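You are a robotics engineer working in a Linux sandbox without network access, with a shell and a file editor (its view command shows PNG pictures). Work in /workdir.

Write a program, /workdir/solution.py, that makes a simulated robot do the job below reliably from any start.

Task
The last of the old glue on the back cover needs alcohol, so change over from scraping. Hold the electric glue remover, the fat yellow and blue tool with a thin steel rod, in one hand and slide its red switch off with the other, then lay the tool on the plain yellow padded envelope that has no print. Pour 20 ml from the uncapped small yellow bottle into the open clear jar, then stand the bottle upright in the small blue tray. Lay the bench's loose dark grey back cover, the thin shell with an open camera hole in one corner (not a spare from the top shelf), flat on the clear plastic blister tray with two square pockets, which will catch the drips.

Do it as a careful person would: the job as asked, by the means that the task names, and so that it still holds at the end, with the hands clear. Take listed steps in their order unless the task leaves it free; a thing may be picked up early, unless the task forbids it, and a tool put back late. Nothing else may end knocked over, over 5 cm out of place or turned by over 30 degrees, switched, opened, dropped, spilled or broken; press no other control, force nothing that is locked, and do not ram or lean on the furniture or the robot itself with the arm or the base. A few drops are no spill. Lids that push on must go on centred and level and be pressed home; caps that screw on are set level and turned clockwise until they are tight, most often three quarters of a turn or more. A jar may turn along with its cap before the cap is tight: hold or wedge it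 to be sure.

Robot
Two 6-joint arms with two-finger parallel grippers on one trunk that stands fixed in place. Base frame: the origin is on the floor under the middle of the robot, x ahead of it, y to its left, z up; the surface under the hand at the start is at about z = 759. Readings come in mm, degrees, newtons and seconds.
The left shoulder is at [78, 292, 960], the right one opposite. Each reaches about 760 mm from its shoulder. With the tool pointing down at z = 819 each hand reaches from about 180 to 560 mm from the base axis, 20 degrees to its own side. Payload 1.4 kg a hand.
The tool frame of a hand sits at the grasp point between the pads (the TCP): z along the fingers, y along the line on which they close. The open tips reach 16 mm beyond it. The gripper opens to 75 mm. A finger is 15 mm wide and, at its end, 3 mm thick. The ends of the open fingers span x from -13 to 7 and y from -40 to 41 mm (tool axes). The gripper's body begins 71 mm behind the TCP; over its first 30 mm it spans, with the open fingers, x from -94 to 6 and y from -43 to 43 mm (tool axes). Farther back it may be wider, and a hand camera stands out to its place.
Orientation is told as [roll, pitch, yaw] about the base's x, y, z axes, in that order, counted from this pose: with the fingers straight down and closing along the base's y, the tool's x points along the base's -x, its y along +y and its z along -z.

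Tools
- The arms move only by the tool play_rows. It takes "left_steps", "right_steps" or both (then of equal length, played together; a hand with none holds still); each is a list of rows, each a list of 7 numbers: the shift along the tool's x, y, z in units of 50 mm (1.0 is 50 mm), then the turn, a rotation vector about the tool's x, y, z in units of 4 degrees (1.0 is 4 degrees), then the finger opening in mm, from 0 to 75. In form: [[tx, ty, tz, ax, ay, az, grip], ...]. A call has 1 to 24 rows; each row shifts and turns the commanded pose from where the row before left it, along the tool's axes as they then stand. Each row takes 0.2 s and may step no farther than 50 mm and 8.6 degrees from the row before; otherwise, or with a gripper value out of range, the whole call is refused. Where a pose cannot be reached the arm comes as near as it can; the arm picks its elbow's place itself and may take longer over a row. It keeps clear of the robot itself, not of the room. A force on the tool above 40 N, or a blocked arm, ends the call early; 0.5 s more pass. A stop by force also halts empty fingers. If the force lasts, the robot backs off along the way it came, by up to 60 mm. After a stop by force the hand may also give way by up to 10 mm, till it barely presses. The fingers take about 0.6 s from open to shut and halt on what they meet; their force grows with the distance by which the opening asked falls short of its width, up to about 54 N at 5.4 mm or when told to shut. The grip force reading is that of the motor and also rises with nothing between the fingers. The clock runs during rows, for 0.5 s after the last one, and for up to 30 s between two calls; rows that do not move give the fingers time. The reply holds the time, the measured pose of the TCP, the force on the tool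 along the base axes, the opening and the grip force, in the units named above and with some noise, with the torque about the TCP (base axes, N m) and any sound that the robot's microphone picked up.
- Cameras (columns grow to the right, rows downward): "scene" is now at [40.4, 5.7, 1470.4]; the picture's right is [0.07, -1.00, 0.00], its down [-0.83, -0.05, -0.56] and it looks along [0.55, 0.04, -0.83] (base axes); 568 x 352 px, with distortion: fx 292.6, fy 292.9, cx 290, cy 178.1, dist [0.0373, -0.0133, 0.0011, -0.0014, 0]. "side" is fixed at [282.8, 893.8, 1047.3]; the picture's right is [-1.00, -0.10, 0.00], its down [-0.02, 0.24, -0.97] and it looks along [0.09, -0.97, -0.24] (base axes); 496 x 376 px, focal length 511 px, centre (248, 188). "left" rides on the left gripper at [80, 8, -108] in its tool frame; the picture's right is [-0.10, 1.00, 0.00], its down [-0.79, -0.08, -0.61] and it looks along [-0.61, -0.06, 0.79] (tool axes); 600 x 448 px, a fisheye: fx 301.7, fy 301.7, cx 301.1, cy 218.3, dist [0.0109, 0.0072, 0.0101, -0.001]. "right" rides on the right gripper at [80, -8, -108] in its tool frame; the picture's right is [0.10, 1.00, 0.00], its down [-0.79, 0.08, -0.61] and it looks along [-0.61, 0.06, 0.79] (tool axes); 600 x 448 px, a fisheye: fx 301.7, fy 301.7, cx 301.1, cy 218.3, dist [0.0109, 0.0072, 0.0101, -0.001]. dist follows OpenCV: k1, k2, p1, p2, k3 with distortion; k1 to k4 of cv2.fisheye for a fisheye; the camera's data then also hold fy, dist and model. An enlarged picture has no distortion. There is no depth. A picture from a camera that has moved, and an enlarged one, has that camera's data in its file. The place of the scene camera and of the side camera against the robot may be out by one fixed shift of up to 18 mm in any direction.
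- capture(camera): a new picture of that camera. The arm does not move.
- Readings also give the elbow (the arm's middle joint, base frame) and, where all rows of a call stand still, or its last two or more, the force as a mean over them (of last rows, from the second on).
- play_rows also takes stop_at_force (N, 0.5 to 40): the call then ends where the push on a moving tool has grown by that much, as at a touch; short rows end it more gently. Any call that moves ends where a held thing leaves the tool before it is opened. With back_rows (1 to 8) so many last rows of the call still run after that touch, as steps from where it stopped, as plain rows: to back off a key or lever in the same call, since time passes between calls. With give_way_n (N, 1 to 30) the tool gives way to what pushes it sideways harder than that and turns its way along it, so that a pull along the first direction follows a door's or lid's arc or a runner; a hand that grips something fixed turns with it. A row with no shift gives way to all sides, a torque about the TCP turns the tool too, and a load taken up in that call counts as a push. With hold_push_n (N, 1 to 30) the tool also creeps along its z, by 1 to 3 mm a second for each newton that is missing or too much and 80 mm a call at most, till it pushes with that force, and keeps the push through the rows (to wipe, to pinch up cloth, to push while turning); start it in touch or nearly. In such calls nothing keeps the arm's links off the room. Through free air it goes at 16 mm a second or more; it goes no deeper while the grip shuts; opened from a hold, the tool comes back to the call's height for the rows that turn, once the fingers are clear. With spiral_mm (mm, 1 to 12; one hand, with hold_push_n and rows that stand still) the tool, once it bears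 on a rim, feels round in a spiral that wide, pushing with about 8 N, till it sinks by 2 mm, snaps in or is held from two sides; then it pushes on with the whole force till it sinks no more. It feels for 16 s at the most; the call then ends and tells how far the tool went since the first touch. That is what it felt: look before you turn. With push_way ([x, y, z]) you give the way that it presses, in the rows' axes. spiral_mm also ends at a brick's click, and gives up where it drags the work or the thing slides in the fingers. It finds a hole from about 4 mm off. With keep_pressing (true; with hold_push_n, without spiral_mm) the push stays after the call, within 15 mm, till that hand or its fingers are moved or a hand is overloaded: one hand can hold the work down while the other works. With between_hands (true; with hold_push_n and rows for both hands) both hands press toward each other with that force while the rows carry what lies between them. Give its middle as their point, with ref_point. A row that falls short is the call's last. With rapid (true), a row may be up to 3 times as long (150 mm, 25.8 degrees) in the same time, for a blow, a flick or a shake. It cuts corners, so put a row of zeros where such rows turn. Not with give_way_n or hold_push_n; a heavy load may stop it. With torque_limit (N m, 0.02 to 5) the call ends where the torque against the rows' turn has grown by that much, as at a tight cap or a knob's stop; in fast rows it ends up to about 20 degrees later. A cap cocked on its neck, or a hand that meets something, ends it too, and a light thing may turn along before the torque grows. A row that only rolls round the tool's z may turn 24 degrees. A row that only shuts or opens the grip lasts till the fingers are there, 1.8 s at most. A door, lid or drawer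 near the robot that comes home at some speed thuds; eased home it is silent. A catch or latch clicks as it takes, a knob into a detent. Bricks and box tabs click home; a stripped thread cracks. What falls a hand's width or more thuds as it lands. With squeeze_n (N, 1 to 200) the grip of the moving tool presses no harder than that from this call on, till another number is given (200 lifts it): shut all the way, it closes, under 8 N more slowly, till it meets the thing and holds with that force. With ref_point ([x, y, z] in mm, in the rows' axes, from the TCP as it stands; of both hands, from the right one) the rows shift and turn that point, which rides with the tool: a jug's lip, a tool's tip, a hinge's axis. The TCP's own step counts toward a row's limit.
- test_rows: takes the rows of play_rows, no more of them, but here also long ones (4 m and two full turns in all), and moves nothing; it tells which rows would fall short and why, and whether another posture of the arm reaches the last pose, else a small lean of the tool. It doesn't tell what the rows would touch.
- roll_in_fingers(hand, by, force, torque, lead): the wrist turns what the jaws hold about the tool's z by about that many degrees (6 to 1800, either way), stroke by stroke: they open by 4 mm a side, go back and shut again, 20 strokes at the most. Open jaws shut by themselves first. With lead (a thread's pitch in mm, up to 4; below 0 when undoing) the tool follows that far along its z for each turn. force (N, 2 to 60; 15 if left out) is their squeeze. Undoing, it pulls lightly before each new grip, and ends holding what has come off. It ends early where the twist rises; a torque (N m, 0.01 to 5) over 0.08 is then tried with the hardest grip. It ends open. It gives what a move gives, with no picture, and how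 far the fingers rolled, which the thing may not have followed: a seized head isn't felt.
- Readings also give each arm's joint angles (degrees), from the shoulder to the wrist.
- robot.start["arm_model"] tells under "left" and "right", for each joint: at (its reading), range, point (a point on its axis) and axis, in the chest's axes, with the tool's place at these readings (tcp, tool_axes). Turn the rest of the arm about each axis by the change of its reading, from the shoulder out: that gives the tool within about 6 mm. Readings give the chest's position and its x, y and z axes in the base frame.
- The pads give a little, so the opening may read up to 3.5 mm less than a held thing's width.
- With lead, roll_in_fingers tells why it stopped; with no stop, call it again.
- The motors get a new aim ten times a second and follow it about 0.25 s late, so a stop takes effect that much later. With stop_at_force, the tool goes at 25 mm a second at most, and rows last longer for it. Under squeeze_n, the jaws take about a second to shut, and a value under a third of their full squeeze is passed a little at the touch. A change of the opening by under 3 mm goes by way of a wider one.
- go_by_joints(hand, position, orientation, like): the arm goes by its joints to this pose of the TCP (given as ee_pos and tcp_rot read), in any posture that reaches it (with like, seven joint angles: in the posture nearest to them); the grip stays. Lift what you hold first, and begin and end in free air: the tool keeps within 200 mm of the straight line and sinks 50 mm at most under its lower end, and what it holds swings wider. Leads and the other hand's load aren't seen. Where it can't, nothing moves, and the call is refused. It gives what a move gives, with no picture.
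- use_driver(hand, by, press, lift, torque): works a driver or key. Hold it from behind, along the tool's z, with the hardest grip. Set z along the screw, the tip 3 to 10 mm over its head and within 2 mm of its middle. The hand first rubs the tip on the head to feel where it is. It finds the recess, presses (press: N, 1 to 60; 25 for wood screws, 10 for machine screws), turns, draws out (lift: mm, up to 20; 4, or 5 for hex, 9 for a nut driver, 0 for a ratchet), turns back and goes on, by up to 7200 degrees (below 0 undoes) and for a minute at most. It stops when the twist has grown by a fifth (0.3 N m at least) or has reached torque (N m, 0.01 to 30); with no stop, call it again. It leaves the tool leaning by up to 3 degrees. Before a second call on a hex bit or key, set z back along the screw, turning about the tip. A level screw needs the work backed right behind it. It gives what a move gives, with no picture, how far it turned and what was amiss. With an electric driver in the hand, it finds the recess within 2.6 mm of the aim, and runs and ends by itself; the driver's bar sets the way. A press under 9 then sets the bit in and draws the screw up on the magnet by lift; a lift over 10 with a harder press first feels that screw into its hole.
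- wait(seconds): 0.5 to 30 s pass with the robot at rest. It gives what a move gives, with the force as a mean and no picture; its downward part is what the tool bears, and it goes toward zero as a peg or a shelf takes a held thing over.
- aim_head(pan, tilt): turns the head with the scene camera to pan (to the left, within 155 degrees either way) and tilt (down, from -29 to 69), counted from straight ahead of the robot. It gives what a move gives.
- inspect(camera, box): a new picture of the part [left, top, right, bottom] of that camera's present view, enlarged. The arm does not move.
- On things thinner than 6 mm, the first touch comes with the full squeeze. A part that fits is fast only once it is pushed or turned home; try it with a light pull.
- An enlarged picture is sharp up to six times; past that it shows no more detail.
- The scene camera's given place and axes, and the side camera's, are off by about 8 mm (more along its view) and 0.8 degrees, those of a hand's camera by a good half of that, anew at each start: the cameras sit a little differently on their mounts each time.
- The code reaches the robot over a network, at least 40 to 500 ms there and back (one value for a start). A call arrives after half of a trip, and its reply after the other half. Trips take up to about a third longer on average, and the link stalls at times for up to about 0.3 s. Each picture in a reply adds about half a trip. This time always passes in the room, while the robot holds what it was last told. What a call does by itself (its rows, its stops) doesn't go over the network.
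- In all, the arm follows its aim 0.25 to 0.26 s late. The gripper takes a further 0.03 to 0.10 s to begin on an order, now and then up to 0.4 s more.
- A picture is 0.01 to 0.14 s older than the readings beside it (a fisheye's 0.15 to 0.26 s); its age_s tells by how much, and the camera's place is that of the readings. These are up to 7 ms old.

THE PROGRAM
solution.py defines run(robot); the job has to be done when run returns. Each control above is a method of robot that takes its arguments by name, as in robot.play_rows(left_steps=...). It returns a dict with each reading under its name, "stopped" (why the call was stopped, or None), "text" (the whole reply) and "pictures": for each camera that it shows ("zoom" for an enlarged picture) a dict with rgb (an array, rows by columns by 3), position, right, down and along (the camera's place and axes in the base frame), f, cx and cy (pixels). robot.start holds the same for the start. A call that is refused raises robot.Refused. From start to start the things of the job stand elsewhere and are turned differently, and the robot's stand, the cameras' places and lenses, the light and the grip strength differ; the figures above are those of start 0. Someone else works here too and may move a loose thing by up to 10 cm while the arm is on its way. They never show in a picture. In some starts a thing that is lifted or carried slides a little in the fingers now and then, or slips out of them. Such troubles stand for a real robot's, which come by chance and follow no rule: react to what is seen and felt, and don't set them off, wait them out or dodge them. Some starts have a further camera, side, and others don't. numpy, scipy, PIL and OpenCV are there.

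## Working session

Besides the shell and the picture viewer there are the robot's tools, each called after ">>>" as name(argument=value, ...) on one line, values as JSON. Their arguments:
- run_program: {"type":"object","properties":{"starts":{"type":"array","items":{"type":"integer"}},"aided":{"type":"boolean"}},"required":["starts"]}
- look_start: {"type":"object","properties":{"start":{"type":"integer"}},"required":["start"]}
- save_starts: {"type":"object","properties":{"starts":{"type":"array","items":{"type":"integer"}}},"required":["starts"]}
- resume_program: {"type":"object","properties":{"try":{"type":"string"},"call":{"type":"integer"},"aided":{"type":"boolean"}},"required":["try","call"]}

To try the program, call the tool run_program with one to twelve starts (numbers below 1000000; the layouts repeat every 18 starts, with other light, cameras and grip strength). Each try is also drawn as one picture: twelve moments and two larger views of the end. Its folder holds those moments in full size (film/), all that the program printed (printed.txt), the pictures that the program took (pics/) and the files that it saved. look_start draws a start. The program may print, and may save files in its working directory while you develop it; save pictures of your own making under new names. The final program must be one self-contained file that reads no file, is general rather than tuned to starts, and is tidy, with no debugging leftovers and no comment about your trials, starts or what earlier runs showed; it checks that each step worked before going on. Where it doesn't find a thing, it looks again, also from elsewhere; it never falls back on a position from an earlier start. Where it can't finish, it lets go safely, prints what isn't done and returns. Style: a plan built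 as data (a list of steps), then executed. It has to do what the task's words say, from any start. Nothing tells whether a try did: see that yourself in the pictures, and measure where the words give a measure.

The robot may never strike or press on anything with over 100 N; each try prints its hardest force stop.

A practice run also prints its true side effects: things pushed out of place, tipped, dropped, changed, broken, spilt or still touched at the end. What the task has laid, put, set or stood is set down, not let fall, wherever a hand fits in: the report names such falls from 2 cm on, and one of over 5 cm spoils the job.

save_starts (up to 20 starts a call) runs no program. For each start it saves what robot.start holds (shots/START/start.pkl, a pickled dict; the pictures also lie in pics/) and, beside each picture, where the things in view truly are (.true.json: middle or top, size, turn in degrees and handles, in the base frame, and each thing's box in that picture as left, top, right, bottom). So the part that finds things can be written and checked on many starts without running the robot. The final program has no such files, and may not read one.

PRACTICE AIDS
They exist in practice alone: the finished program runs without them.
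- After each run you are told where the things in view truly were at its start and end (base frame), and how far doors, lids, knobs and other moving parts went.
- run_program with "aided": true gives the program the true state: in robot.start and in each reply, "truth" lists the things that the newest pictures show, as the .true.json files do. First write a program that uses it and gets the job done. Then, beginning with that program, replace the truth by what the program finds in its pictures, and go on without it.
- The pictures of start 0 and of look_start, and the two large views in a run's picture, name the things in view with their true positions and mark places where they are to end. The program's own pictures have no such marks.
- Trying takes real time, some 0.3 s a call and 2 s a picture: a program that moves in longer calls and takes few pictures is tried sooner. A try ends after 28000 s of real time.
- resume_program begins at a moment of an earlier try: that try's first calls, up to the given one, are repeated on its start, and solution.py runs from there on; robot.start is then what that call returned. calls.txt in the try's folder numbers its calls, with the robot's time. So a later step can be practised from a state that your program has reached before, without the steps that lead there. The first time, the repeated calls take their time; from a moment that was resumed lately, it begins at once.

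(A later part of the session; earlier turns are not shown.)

```bash
cd /workdir/dev; wc -l *.py; cat mk.sh; cat a_geom.py; cat b_arm.py
```

```text
   72 a_geom.py
  157 b_arm.py
  267 c_vision.py
   43 d_shapes.py
   55 dbg.py
   22 ds.py
  321 e_job.py
   17 f_test.py
   26 fitbox.py
   69 lib0.py
   13 mont.py
   24 p1.py
   19 p2.py
   59 p3.py
    5 t.py
   18 t10.py
   21 t11.py
   16 t12.py
    8 t13.py
   65 t2.py
   22 t3.py
    6 t4.py
   17 t5.py
   16 t6.py
   17 t7.py
   27 t8.py
   12 t9.py
    5 v.py
   56 vt.py
 1475 total
cd /workdir/dev; cat a_geom.py b_arm.py c_vision.py d_shapes.py e_job.py ${1:-f_plan.py} ${2-dbg.py} > ../solution.py; python -m pyflakes ../solution.py 2>/dev/null | grep -v redefinition; python -c "import ast;ast.parse(open('../solution.py').read())"
from collections import namedtuple

import cv2
import numpy as np
from scipy.spatial import ConvexHull
from scipy.spatial.transform import Rotation

TABLE = 759.0


class Trouble(Exception):
    """A step cannot be finished."""


# ---------------------------------------------------------------- poses (4 x 4, mm and degrees)

def shift(x=0.0, y=0.0, z=0.0):
    pose = np.eye(4)
    pose[:3, 3] = x, y, z
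    return pose


def turn(x=0.0, y=0.0, z=0.0):
    pose = np.eye(4)
    pose[:3, :3] = cv2.Rodrigues(np.radians([x, y, z]))[0]
    return pose


def place(pose):
    return pose[..., :3, 3]


def turning(pose):
    return Rotation.from_matrix(pose[:3, :3]).as_rotvec(degrees=True)


def heading(pose):
    return np.degrees(np.arctan2(pose[1, 0], pose[0, 0]))


def carry(pose, points):
    return np.asarray(points, float) @ np.swapaxes(pose[..., :3, :3], -1, -2) + (
        place(pose) if pose.ndim == 2 else place(pose)[:, None])


def put(pose, point):
    """The same orientation at another place."""
    return shift(*(np.asarray(point) - place(pose))) @ pose


def upright(pose):
    return shift(*place(pose)) @ turn(z=heading(pose))


def unit(vectors):
    return vectors / (np.linalg.norm(vectors, axis=-1, keepdims=True) + 1e-9)


def straight(start, end, step=20.0, swing=6.0):
    """Poses along the straight way from start to end, without the start."""
    way, angle = place(end) - place(start), turning(inv(start) @ end)
    count = int(np.ceil(max(np.linalg.norm(way) / step, np.linalg.norm(angle) / swing, 1e-6)))
    return [shift(*way * k) @ start @ turn(*angle * k) for k in np.arange(1, count + 1) / count]


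def downward(yaw=0.0, lean=0.0):
    """Fingers down, leaning toward the yaw direction; a negative lean lifts the camera."""
    return turn(z=yaw) @ turn(y=-lean) @ DOWN


inv, norm = np.linalg.inv, np.linalg.norm
DOWN = np.diag([-1.0, 1.0, -1.0, 1.0])


# ---------------------------------------------------------------- arms

UPPER_ARM, FOREARM, CRANK, WRIST_LINK = 264.0, 252.2, 13.76, 74.0
WRIST = np.array([-44.0, 0.0, -166.4])      # where the last two joint axes meet, tool frame
LIMITS = np.array([(-80, -40, 26, -85, -76, -115), (80, 120, 168, 85, 76, 115)])
FINGER = np.array([(5, 16, 3), (-6, 16, 3), (-20, -3, 6), (-35, -22, 9), (-48, -35, 16), (-60, -45, 20),
                   (-77, -52, 25), (-94, -55, 26), (-94, -68, 26), (-44, -68, 26), (6, -68, 26),
                   (6, -55, 26), (6, -38, 17), (6, -18, 8), (6, 0, 5)], float)    # x, z, thickness


def hand_spheres(opening, side):
    """The gripper as rows of x, y, z, radius in the tool frame."""
    rows = [(x, s * (opening / 2 + t * outer), z, 0) for x, z, t in FINGER for s in (-1, 1) for outer in (0, 1)]
    rows += [(x, y, z, 0) for x in (6, -19, -44, -69, -94) for y in (-43, -21, 0, 21, 43) for z in (-72, -90)]
    rows += [(-44, 0, -105, 31), (-44, 0, -135, 31), (-44, 0, -166, 42), (-84, 0, -100, 16),
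             (80, 8 * side, -108, 18), (50, 6 * side, -110, 8), (20, 4 * side, -112, 8)]
    return np.array(rows, float)


class Arm:
    def __init__(self, link, name):
        self.link, self.name = link, name
        self.side = 1 if name == "left" else -1
        self.shoulder = np.array(link.reading["chest position"]) + [60, 300 * self.side, 0]
        self.bias = np.eye(4)                # the hand's true turn against its reading, as the camera shows it
        self.aim = self.pose
        self.opening = 75.0

    @property
    def pose(self):
        reading = self.link.reading
        roll, pitch, yaw = reading[self.name + "_tcp_rot"]
        return shift(*reading[self.name + "_ee_pos"]) @ turn(z=yaw) @ turn(y=pitch) @ turn(x=roll) @ DOWN @ self.bias

    @property
    def width(self):
        return self.link.reading[self.name + "_gripper_width"]

    def level_by(self, seen):
        """Correct the hand's tilt by a thing that is known to stand level; returns the thing's corrected pose."""
        before = self.pose
        correction = inv(before) @ put(turn(*np.degrees(np.cross(seen[:3, 2], [0, 0, 1]))) @ before, place(before))
        self.bias, self.aim = self.bias @ correction, self.aim @ correction
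        return upright(self.pose @ inv(before) @ seen)

    def joints(self, poses):
        """Joint angles with the elbow up: azimuth, shoulder, elbow, wrist pitch, wrist swing, roll."""
        poses = poses @ inv(self.bias)
        x, z = poses[..., :3, 0], poses[..., :3, 2]
        way = place(poses) + poses[..., :3, :3] @ WRIST - self.shoulder
        out = unit(way * [1, 1, 0])
        across = np.cross([0, 0, 1], out)
        pitch = np.arctan2((z * out).sum(-1), z[..., 2]) % (2 * np.pi)
        swing = np.arcsin(np.clip((z * across).sum(-1), -1, 1))
        plain = np.cos(pitch)[..., None] * out - np.sin(pitch)[..., None] * [0, 0, 1]
        roll = np.arctan2((np.cross(plain, x) * z).sum(-1), (plain * x).sum(-1))
        reach = (way * out).sum(-1) - 20 - WRIST_LINK * np.sin(pitch)
        rise = way[..., 2] - WRIST_LINK * np.cos(pitch)
        bend = np.arccos(np.clip((reach ** 2 + rise ** 2 - UPPER_ARM ** 2 - FOREARM ** 2)
                                 / (2 * UPPER_ARM * FOREARM), -1, 1))
        upper = np.arctan2(reach, rise) - np.arctan2(FOREARM * np.sin(bend), UPPER_ARM + FOREARM * np.cos(bend))
        elbow = bend + np.radians(CRANK)
        azimuth = np.arctan2(out[..., 1], out[..., 0])
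        return np.degrees(np.stack([azimuth, upper, elbow, pitch - upper - elbow, swing, roll], -1))

    def forward(self, q):
        pose = shift(*self.shoulder) @ turn(z=q[0]) @ shift(x=20) @ turn(y=q[1]) @ shift(z=UPPER_ARM)
        pose = pose @ turn(y=q[2] - CRANK) @ shift(z=FOREARM) @ turn(y=q[3] + CRANK) @ shift(z=WRIST_LINK)
        return pose @ turn(x=-q[4]) @ turn(z=q[5]) @ shift(*-WRIST) @ self.bias

    def slack(self, poses):
        """Degrees left to the nearest joint limit or stretched posture."""
        q = self.joints(np.asarray(poses))
        return np.minimum(q - LIMITS[0], LIMITS[1] - q).min(-1)

    def spheres(self, poses, load):
        """Centres (poses x n x 3) and radii of hand, load, wrist and forearm."""
        own = np.vstack([hand_spheres(self.opening, self.side), load])
        q = np.radians(self.joints(poses))
        out = np.stack([np.cos(q[:, 0]), np.sin(q[:, 0]), 0 * q[:, 0]], -1)

        def along(angle):
            return np.sin(angle)[:, None] * out + np.cos(angle)[:, None] * [0, 0, 1]
        elbow = self.shoulder + 20 * out + UPPER_ARM * along(q[:, 1])
        fore = FOREARM * along(q[:, 1] + q[:, 2] - np.radians(CRANK))
        links = np.stack([elbow + k * fore for k in (0, 0.25, 0.5, 0.75, 1)], 1)
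        return np.concatenate([carry(poses, own[:, :3]), links], 1), np.r_[own[:, 3], [50] * 5]

    def arc(self, start, end, step):
        """Poses along the way by joints from start to end, without the start."""
        first, last = np.clip(self.joints(np.array([start, end])), *LIMITS)
        count = int(max(norm(place(end) - place(start)) / step, abs(last - first).max() / step * 5)) + 1
        return [self.forward(first + (last - first) * k / count) for k in range(1, count + 1)]

    def follow(self, path, opening=None, **options):
        """Play the poses, one a row. Returns False where the arm was stopped or fell short."""
        if opening is not None:
            self.opening = float(opening)
        path = [pose for before, after in zip([self.aim, *path], path) for pose in straight(before, after, 48, 8.4)]
        for first in range(0, len(path), 24):
            rows = []
            for pose in path[first:first + 24]:
                step, self.aim = self.bias @ inv(self.aim) @ pose @ inv(self.bias), pose
                rows.append([*map(float, place(step) / 50), *map(float, turning(step) / 4), self.opening])
            reply = self.link.call("play_rows", **{self.name + "_steps": rows}, **options)
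            if reply["stopped"] or "short" in reply["text"]:
                self.aim = self.pose
                return False
        return True

    def move(self, goal, step=20.0, **options):
        return self.follow(straight(self.aim, goal, step, step / 3), **options)

    def grip(self, opening, **options):
        self.follow([self.aim] * 3, opening, **options)

    def toward(self, goal, share):
        """The aim that takes the hand this share of the way from where it reads to the goal."""
        gap, angle = place(goal) - place(self.pose), turning(goal @ inv(self.pose))
        return put(turn(*share * angle) @ self.aim, place(self.aim) + share * gap)

    def settle(self, goal, within=1.5, step=15.0, tries=6):
        """Go to the goal and take out what the soft joints leave between it and the reading."""
        for _ in range(tries):
            if norm(place(goal) - place(self.pose)) < within and norm(turning(goal @ inv(self.pose))) < 0.6 * within:
                break
            if not self.move(self.toward(goal, 0.9), step):
                break
        return norm(place(goal) - place(self.pose)) < 3 * within + 2

    def lower(self, goal, press=4.0):
        """Sink in short steps until the hand rests on something; True if that is at about the goal's height."""
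        lost = 0.0
        for _ in range(30):
            height = place(self.pose)[2] - place(goal)[2]
            if height < -15 or lost >= (press if height < 8 else 25):
                break
            step, aim = np.clip(height / 2, 2.0, 12.0), self.toward(goal, 0.5 * (height > 4))
            if not self.move(put(aim, [*place(aim)[:2], place(self.aim)[2] - step]), 6):
                break
            sunk = height - place(self.pose)[2] + place(goal)[2]
            lost = lost + step - sunk if sunk < 0.4 * step else 0.0
        return -15 <= place(self.pose)[2] - place(goal)[2] < 8


class Link:
    """The robot and its newest readings."""

    def __init__(self, robot):
        self.robot, self.reading = robot, dict(robot.start)

    def call(self, control, **arguments):
        reply = getattr(self.robot, control)(**arguments)
        self.reading.update(reply)
        return reply
```

```bash
cd /workdir/dev; cat c_vision.py; cat d_shapes.py
```

```text
# ---------------------------------------------------------------- pictures and shapes

def rounded(length, width, radius, z=0.0, x=0.0, y=0.0):
    """A closed, level outline with round corners."""
    angles = (np.arange(49) + 0.5) * np.pi / 24
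    circle = np.stack([np.cos(angles), np.sin(angles)], 1)
    flat = radius * circle + np.sign(circle) * [length / 2 - radius, width / 2 - radius] + [x, y]
    return np.c_[flat, np.full(49, z)]


def ring(radius, z):
    return rounded(2 * radius, 2 * radius, radius, z)


def area(length, width, z, x=0.0, y=0.0):
    """Points that fill a level rectangle."""
    xs, ys = (np.linspace(-size / 2, size / 2, int(np.clip(size / 3, 2, 12))) for size in (length, width))
    return np.array([(x + a, y + b, z) for a in xs for b in ys])


def dotted(line, spacing=2.0):
    """Evenly spaced points on a polyline, each with its direction: rows of six numbers."""
    line = np.asarray(line, float)
    lengths = np.r_[0, np.cumsum(norm(np.diff(line, axis=0), axis=1))]
    marks = np.linspace(0, lengths[-1], int(lengths[-1] / spacing) + 2)
    dots = np.stack([np.interp(marks, lengths, line[:, k]) for k in range(3)], 1)
    return np.c_[(dots[1:] + dots[:-1]) / 2, unit(np.diff(dots, axis=0))]


def ramp(values, low, high):
    return np.clip((values - low) / (high - low), 0, 1)


def edge_field(rgb, smooth):
    """Per pixel, the squared colour gradient as a complex number (two channels)."""
    lab = cv2.GaussianBlur(cv2.cvtColor(rgb, cv2.COLOR_RGB2Lab), (0, 0), 0.8) * np.float32([1, 1.3, 1.3])
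    gx, gy = (cv2.Sobel(lab, -1, k, 1 - k, scale=0.125) for k in (1, 0))
    return cv2.GaussianBlur(np.dstack([(gx * gx - gy * gy).sum(2), 2 * (gx * gy).sum(2)]), (0, 0), smooth)


def tint(rgb, colour):
    """How well each pixel of a white-balanced picture has the colour, from 0 to 1."""
    hue, sat, value = cv2.split(cv2.cvtColor(rgb, cv2.COLOR_RGB2HSV))
    if colour in HUES:
        middle, spread, least = HUES[colour]
        return ramp(abs((hue - middle + 180) % 360 - 180), spread + 4, spread) * ramp(sat, least - 0.1, least) * ramp(
            value, 0.12, 0.2)
    if colour == "slate":
        return ramp((rgb[..., 2] - rgb[..., 0]) / (value + 0.05), 0.03, 0.1) * ramp(sat, 0.55, 0.45)
    if colour == "pale":
        return ramp(value, 0.5, 0.62) * ramp(sat, 0.45, 0.35)
    if colour == "glint":
        peaks = cv2.morphologyEx(value, cv2.MORPH_TOPHAT, np.ones((7, 7))) * ramp(sat, 0.35, 0.2)
        return ramp(cv2.GaussianBlur(peaks, (0, 0), 3), 0.015, 0.05)
    return ramp(value, 0.24, 0.16)


HUES = {"yellow": (49, 11, 0.5), "blue": (224, 20, 0.5), "red": (356, 10, 0.6)}     # hue, spread, saturation


class View:
    """A picture without distortion, with the pose of its camera."""

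    def __init__(self, rgb, pose, focal, centre):
        self.rgb, self.pose, self.focal, self.centre = np.clip(rgb, 0, 1).astype(np.float32), pose, focal, centre
        self.clear = np.ones(rgb.shape[:2], np.float32)
        self.edges = edge_field(self.rgb, 1.2)

    def pixels(self, points):
        local = carry(inv(self.pose), points)
        return self.centre + self.focal * local[..., :2] / np.maximum(local[..., 2:], 5.0)

    def hide(self, points):
        """Ignore the part of the picture behind the convex hull of the points."""
        hull = cv2.convexHull(np.clip(self.pixels(points), -3e4, 3e4).astype(np.int32))
        cv2.fillConvexPoly(self.clear, hull, 0)
        cv2.polylines(self.clear, [hull], True, 0, 9)

    @staticmethod
    def sample(image, pixels):
        return cv2.remap(image, np.float32(pixels).reshape(len(pixels), -1, 2), None, cv2.INTER_LINEAR)

    def profiles(self, dots, offsets):
        """Edge strength (0 to 1) across each dot at the offsets (mm), with pixels, normals and scale."""
        at = self.pixels(dots[:, :3])
        normal = unit(self.pixels(dots[:, :3] + 0.1 * dots[:, 3:]) - at)[:, ::-1] * [1, -1]
        scale = self.focal / np.maximum(carry(inv(self.pose), dots[:, :3])[:, 2], 5.0)
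        across = at[:, None] + (scale[:, None] * normal)[:, None] * offsets[:, None]
        square = np.stack([normal[:, 0] ** 2 - normal[:, 1] ** 2, 2 * normal[:, 0] * normal[:, 1]], 1)
        field = self.sample(self.edges, across)
        power = 3 * (field * square[:, None]).sum(-1) - 2 * norm(field, axis=-1)
        slope = np.sqrt(np.maximum(power, 0))
        return slope / (slope + 1.5) * self.sample(self.clear, across), at, normal, scale


def stitched(views):
    """One view out of several enlargements of the same camera."""
    focal = min(view.focal for view in views)
    corners = np.array([(corner - view.centre) * focal / view.focal
                        for view in views for corner in (0, view.rgb.shape[1::-1])])
    centre, (columns, rows) = -corners.min(0), np.ptp(corners, axis=0).astype(int)
    rgb = np.zeros((rows, columns, 3), np.float32)
    for view in views:
        scale = focal / view.focal
        cv2.warpAffine(view.rgb, np.c_[scale * np.eye(2), centre - scale * view.centre], (columns, rows), rgb,
                       borderMode=cv2.BORDER_TRANSPARENT)
    return View(rgb, views[0].pose, focal, centre)


class Camera:
    """Takes enlarged, white-balanced pictures. A hand's camera rides on its arm."""

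    def __init__(self, link, name, picture, arm=None):
        self.link, self.name, self.arm, self.gain = link, name, arm, None
        self.focal, self.centre = picture["f"], np.array([picture["cx"], picture["cy"]])
        self.size = np.array(picture["rgb"].shape[1::-1])
        pose = shift(*picture["position"])
        pose[:3, :3] = Rotation.from_matrix(np.array([picture[k] for k in ("right", "down", "along")]).T).as_matrix()
        self.seat = inv(arm.pose) @ pose if arm else pose

    @property
    def pose(self):
        return self.arm.pose @ self.seat if self.arm else self.seat

    def pixels(self, local):
        """Roughly where points, given in the camera's axes, lie in the whole picture."""
        angle = np.arctan2(norm(local[..., :2], axis=-1), local[..., 2])[..., None]
        return self.centre + self.focal * unit(local[..., :2]) * (angle if self.arm else np.tan(angle.clip(0, 1.4)))

    def share_seen(self, hands, points, blockers):
        """For each pose of the hand, how much of the points is in the picture and not behind the blockers."""
        clear = np.zeros(self.size[::-1], np.uint8)
        cv2.circle(clear, tuple(map(int, self.centre)), int(self.focal), 1, -1)
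        clear[:6] = clear[-6:] = clear[:, :6] = clear[:, -6:] = 0
        for blocker in blockers:
            cv2.fillConvexPoly(clear, cv2.convexHull(self.pixels(carry(inv(self.seat), blocker)).astype(np.int32)), 0)
        return View.sample(clear, self.pixels(carry(inv(hands @ self.seat), points))).mean(1)

    def view(self, points):
        """An enlargement of the part of the picture that holds the points."""
        at = self.pixels(carry(inv(self.pose), points))
        if self.arm:
            at = np.clip(at, self.centre - 0.85 * self.focal, self.centre + 0.85 * self.focal)
        low = np.clip(at.min(0), 0, self.size - 60)
        high = np.clip(at.max(0), low + 60, self.size)
        picture = self.link.call("inspect", camera=self.name, box=[int(v) for v in (*low, *high)])["pictures"]["zoom"]
        rgb = picture["rgb"] / 255.0
        if self.gain is None:
            bright = rgb.max(2)
            self.gain = 0.38 / np.median(rgb[(rgb.min(2) > 0.7 * bright) & (bright > np.percentile(bright, 35))], 0)
        return View(rgb * self.gain, self.pose, picture["f"], np.array([picture["cx"], picture["cy"]]) - 0.5)


class Shape:
    """What a thing looks like, with the origin in the middle of its foot.

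    lines are always visible, bands lie on the first solid, solids are convex and show their outline;
    patches are (colour, weight, points); the shape repeats after `turns` degrees (0 if round).
    """

    def __init__(self, radius, height, turns, lines=(), bands=(), solids=(), patches=()):
        self.radius, self.height, self.turns, self.solids, self.patches = radius, height, turns, solids, patches
        self.lines, self.bands = (np.vstack([np.zeros((0, 6))] + [dotted(line) for line in group])
                                  for group in (lines, bands))
        self.points = np.vstack([self.lines[::3, :3], *(solid[::2] for solid in solids)])

    def dots(self, pose, view):
        """The edges that the view should show of the thing at this pose, in the base frame."""
        eye, parts = place(inv(pose) @ view.pose), [self.lines]
        if len(self.bands):
            hull = ConvexHull(self.solids[0]).equations
            outward = hull[(self.bands[:, :3] @ hull[:, :3].T + hull[:, 3]).argmax(1), :3]
            parts.append(self.bands[(outward * unit(eye - self.bands[:, :3])).sum(1) > 0.2])
        for solid in self.solids:
            corners = cv2.convexHull(np.float32(view.pixels(carry(pose, solid))), returnPoints=False)[:, 0]
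            parts.append(dotted(solid[np.r_[corners, corners[0]]]))
        dots = np.vstack(parts)
        return np.c_[carry(pose, dots[:, :3]), dots[:, 3:] @ pose[:3, :3].T]

    def search(self, view, guess, reach, swing, count):
        """Likely (score, pose) within reach (x, y) and swing of the guess, from the view flattened layer by layer."""
        cell, pad = 2.0, int(self.radius / 2) + 14
        xs, ys = (cell * np.arange(-(size // cell) - pad, size // cell + pad + 1) for size in np.broadcast_to(reach, 2))
        fine = np.dstack(np.meshgrid(*(v[0] + cell * (np.arange(2 * len(v)) / 2 - 0.25) for v in (xs, ys))))

        def layer(image, z, measure):
            pixels = view.pixels(carry(guess, np.dstack([fine, np.full(fine.shape[:2], z)])))
            clear = cv2.erode(view.sample(view.clear, pixels), np.ones((5, 5)))
            return [cv2.GaussianBlur(cv2.resize(part * clear, (len(xs), len(ys)), interpolation=cv2.INTER_AREA),
                                     (0, 0), 0.9) for part in cv2.split(measure(view.sample(image, pixels)))]

        def directions(rgb):
            field = edge_field(rgb, 1.0)
            return field / (norm(field, axis=2, keepdims=True) + 1.0)

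        terms = [(layer(tint(view.rgb, colour), points[0, 2], np.asarray)[0], points, weight / len(points), None)
                 for colour, weight, points in self.patches]
        levels = np.round(self.lines[:, 2] / 6)
        for dots in (self.lines[levels == level] for level in np.unique(levels)):
            parts = layer(cv2.GaussianBlur(view.rgb, (0, 0), 0.7), dots[:, 2].mean(), directions)
            terms += [(part, dots, 2 / len(self.lines), wave) for part, wave in zip(parts, (np.cos, np.sin))]
        best, best_yaw = np.full((len(ys), len(xs)), -9.0, np.float32), np.zeros((len(ys), len(xs)))
        swing = min(swing, self.turns / 2)
        for yaw in np.arange(-swing, max(swing, 1), 5):
            score = 0
            for image, points, weight, wave in terms:
                if wave:
                    weight = weight * wave(2 * (np.arctan2(points[:, 4], points[:, 3]) + np.radians(yaw + 90)))
                cells = np.round(carry(turn(z=yaw), points[:, :3]) / cell).astype(int) + pad
                kernel = np.zeros((2 * pad + 1, 2 * pad + 1), np.float32)
                np.add.at(kernel, (cells[:, 1], cells[:, 0]), weight)
                score = score + cv2.filter2D(image, -1, kernel, borderType=cv2.BORDER_CONSTANT)
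            best_yaw[score > best], best = yaw, np.maximum(best, score)
        best, best_yaw, found = best[pad:-pad, pad:-pad].copy(), best_yaw[pad:-pad, pad:-pad], []
        for _ in range(count):
            row, column = np.unravel_index(best.argmax(), best.shape)
            pose = guess @ shift(xs[column + pad], ys[row + pad]) @ turn(z=best_yaw[row, column])
            found.append((best[row, column], pose))
            cv2.circle(best, (int(column), int(row)), 6, -9.0, -1)
        return found

    def find(self, view, guess, reach, swing=180, depths=(-0.06, 0, 0.06)):
        """The best pose near the guess and its merit; depths are the changes of distance to try, as fractions."""
        ray = place(guess) - place(view.pose)
        found = [item for depth in depths for item in self.search(view, shift(*ray * depth) @ guess, reach, swing, 4)]
        poses = [self.fit(view, pose) for _, pose in sorted(found, key=lambda item: -item[0])[:5]]
        return max(((pose, self.merit(view, pose)) for pose in poses), key=lambda item: item[1])

    def fit(self, view, start, doubt=(30, 30, 10, 3, 3, 20), first=4.0):
        """Lay the edges on the picture's; doubt tells how far the start may be off (mm, degrees, own axes)."""
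        doubt, state = np.array(doubt, float), np.zeros(6)

        def posed(values):
            return start @ shift(*values[:3]) @ turn(*values[3:])

        for spread in np.repeat(np.geomspace(first, 0.5, 6), 2):
            pose, offsets = posed(state), spread * np.linspace(-2.2, 2.2, 45)
            dots = self.dots(pose, view)
            strength, at, normal, scale = view.profiles(dots, offsets)
            peaks = strength * (strength >= np.maximum(np.roll(strength, 1, 1), np.roll(strength, -1, 1)))
            peaks = peaks[:, 1:-1] ** 2 * np.exp(-(offsets[1:-1] / spread) ** 2 / 2)
            gaps, trust = offsets[1:-1][peaks.argmax(1)], ramp(peaks.max(1), 0.02, 0.3)
            own = carry(inv(pose), dots[:, :3])
            slopes = np.stack([((view.pixels(carry(posed(state + nudge), own)) - at) * normal).sum(1) / scale / 0.01
                               for nudge in 0.01 * np.eye(6)], 1)
            step = np.zeros(6)
            for _ in range(4):
                weights = trust / (1 + ((gaps - slopes @ step) / (0.5 * spread)) ** 2) / (2 * spread ** 2)
                step = np.linalg.solve(slopes.T * weights @ slopes + np.diag(doubt ** -2),
                                       slopes.T @ (weights * gaps) - state / doubt ** 2)
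            state += step
        return posed(state)

    def merit(self, view, pose):
        """From 0 to 1: how much of the edges and colours the view confirms at this pose."""
        strength, at, _, scale = view.profiles(self.dots(pose, view), np.linspace(-0.7, 0.7, 9))
        seen = view.sample(view.clear, at)[:, 0]
        edges = ramp(strength.max(1), 0.25, 0.45) @ seen / max(seen.sum(), 0.55 * len(seen))
        agree = total = 1e-6
        for colour, weight, points in self.patches:
            at = view.pixels(carry(pose, points))
            seen, has = (view.sample(image, at)[:, 0] for image in (view.clear, tint(view.rgb, colour)))
            agree += abs(weight) * np.mean(seen * (has if weight > 0 else 1 - has))
            total += abs(weight) * np.mean(seen)
        return edges * agree / total


def girdle(x, scale=1.0):
    """The glue remover's cross-section at x; its rod points along +x."""
    circle = ring(1.0, 0.0)[:, :2]
    section = np.sign(circle) * abs(circle) ** 0.7 * [17.7, 12.3] * scale
    return np.c_[np.full(len(section), x), section[:, 0], section[:, 1] + 12.5]


def fingertips(opening):
    """The outline of both fingers as the hand's own camera sees it, tool frame."""
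    inner = np.array([(-35.6, 0, -22), (-26.4, 0, -6), (-20.4, 0, 3), (-14, 0, 10), (-8.6, 0, 16), (-6, 0, 17), (-1.5, 0, 17)])
    outer = np.array([(6, 0.9, 11.3), (6, 2.4, 6.3), (6, 4.3, -5), (6, 6, -14.3), (6, 13.3, -31.7)])
    return Shape(0, 0, 0, lines=[(line + [0, opening / 2, 0]) * [1, s, 1] for line in (inner, outer) for s in (-1, 1)])


def jar_shape(*levels):
    return Shape(30, 64, 0, lines=[ring(28, 64), ring(26, 64), *(ring(28.25, z) for z in levels)],
                 solids=[np.vstack([ring(28, 0), ring(30, 2.7), ring(30, 48), ring(28, 64)])])


SHAPES = {
    "envelope": Shape(98, 3, 180, lines=[rounded(92, 172, 1, 2)],
                      patches=[("yellow", 1, area(80, 160, 2)), ("yellow", -1, rounded(104, 184, 4, 2))]),
    "cover": Shape(87, 2, 360, lines=[rounded(73, 158, 9, 1.5), rounded(28.3, 39.5, 7, 1.5, -16.3, 52.7)],
                   patches=[("slate", 0.4, area(62, 100, 2, 0, -22)), ("slate", -0.1, area(18, 28, 2, -16, 53))]),
    "blister": Shape(100, 4, 360, lines=[rounded(103, 170, 6, 1), rounded(87, 155, 9, 2.9),
                                         rounded(36, 32.5, 3, 2.9, 4, 36), rounded(34, 34, 3, 2.9, 6, -24)],
                     patches=[("glint", 0.5, rounded(72, 130, 5, 3))]),
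    "tray": Shape(49, 12, 180, lines=[rounded(80, 56, 6, 12), rounded(74, 50, 3, 12)],
                  patches=[("blue", 1, area(70, 46, 8)), ("blue", -0.5, rounded(100, 76, 10, 8))]),
    "jar": jar_shape(26.6),
    "bottle": Shape(18, 95, 0, lines=[ring(8.7, 95)], solids=[np.vstack([ring(17.5, 0), ring(18, 66), ring(14.5, 72)])],
                    patches=[("yellow", 1, ring(15, 10)), ("yellow", 1, ring(15, 65))]),
    "cap": Shape(13, 49, 0, solids=[np.vstack([ring(13, 0), ring(13, 22)])],
                 patches=[("dark", 1, ring(7, 12)), ("dark", -1, ring(36, 12))]),
    "tool": Shape(55, 25, 360, lines=[rounded(16.4, 9.3, 0.5, 25, -4.1), [(-14, -7.3, 24.5), (7, -7.3, 24.5)]],
                  bands=[girdle(x) for x in (-36, -13.8, 7, 39)],
                  solids=[np.vstack([girdle(x, scale) for x, scale in (
                      (-50.5, 0.25), (-48, 0.66), (-43, 0.93), (-36, 1), (36, 1), (43, 0.93), (48, 0.78), (50.5, 0.59))])],
                  patches=[("yellow", 1, area(14, 5, 23.5, -3, 9.5)), ("blue", 1, area(14, 3, 23, -3, -11.5)),
                           ("pale", 1, area(24, 22, 24, 24)), ("yellow", 0.5, area(5, 12, 23, -41, 3))]),
}
```

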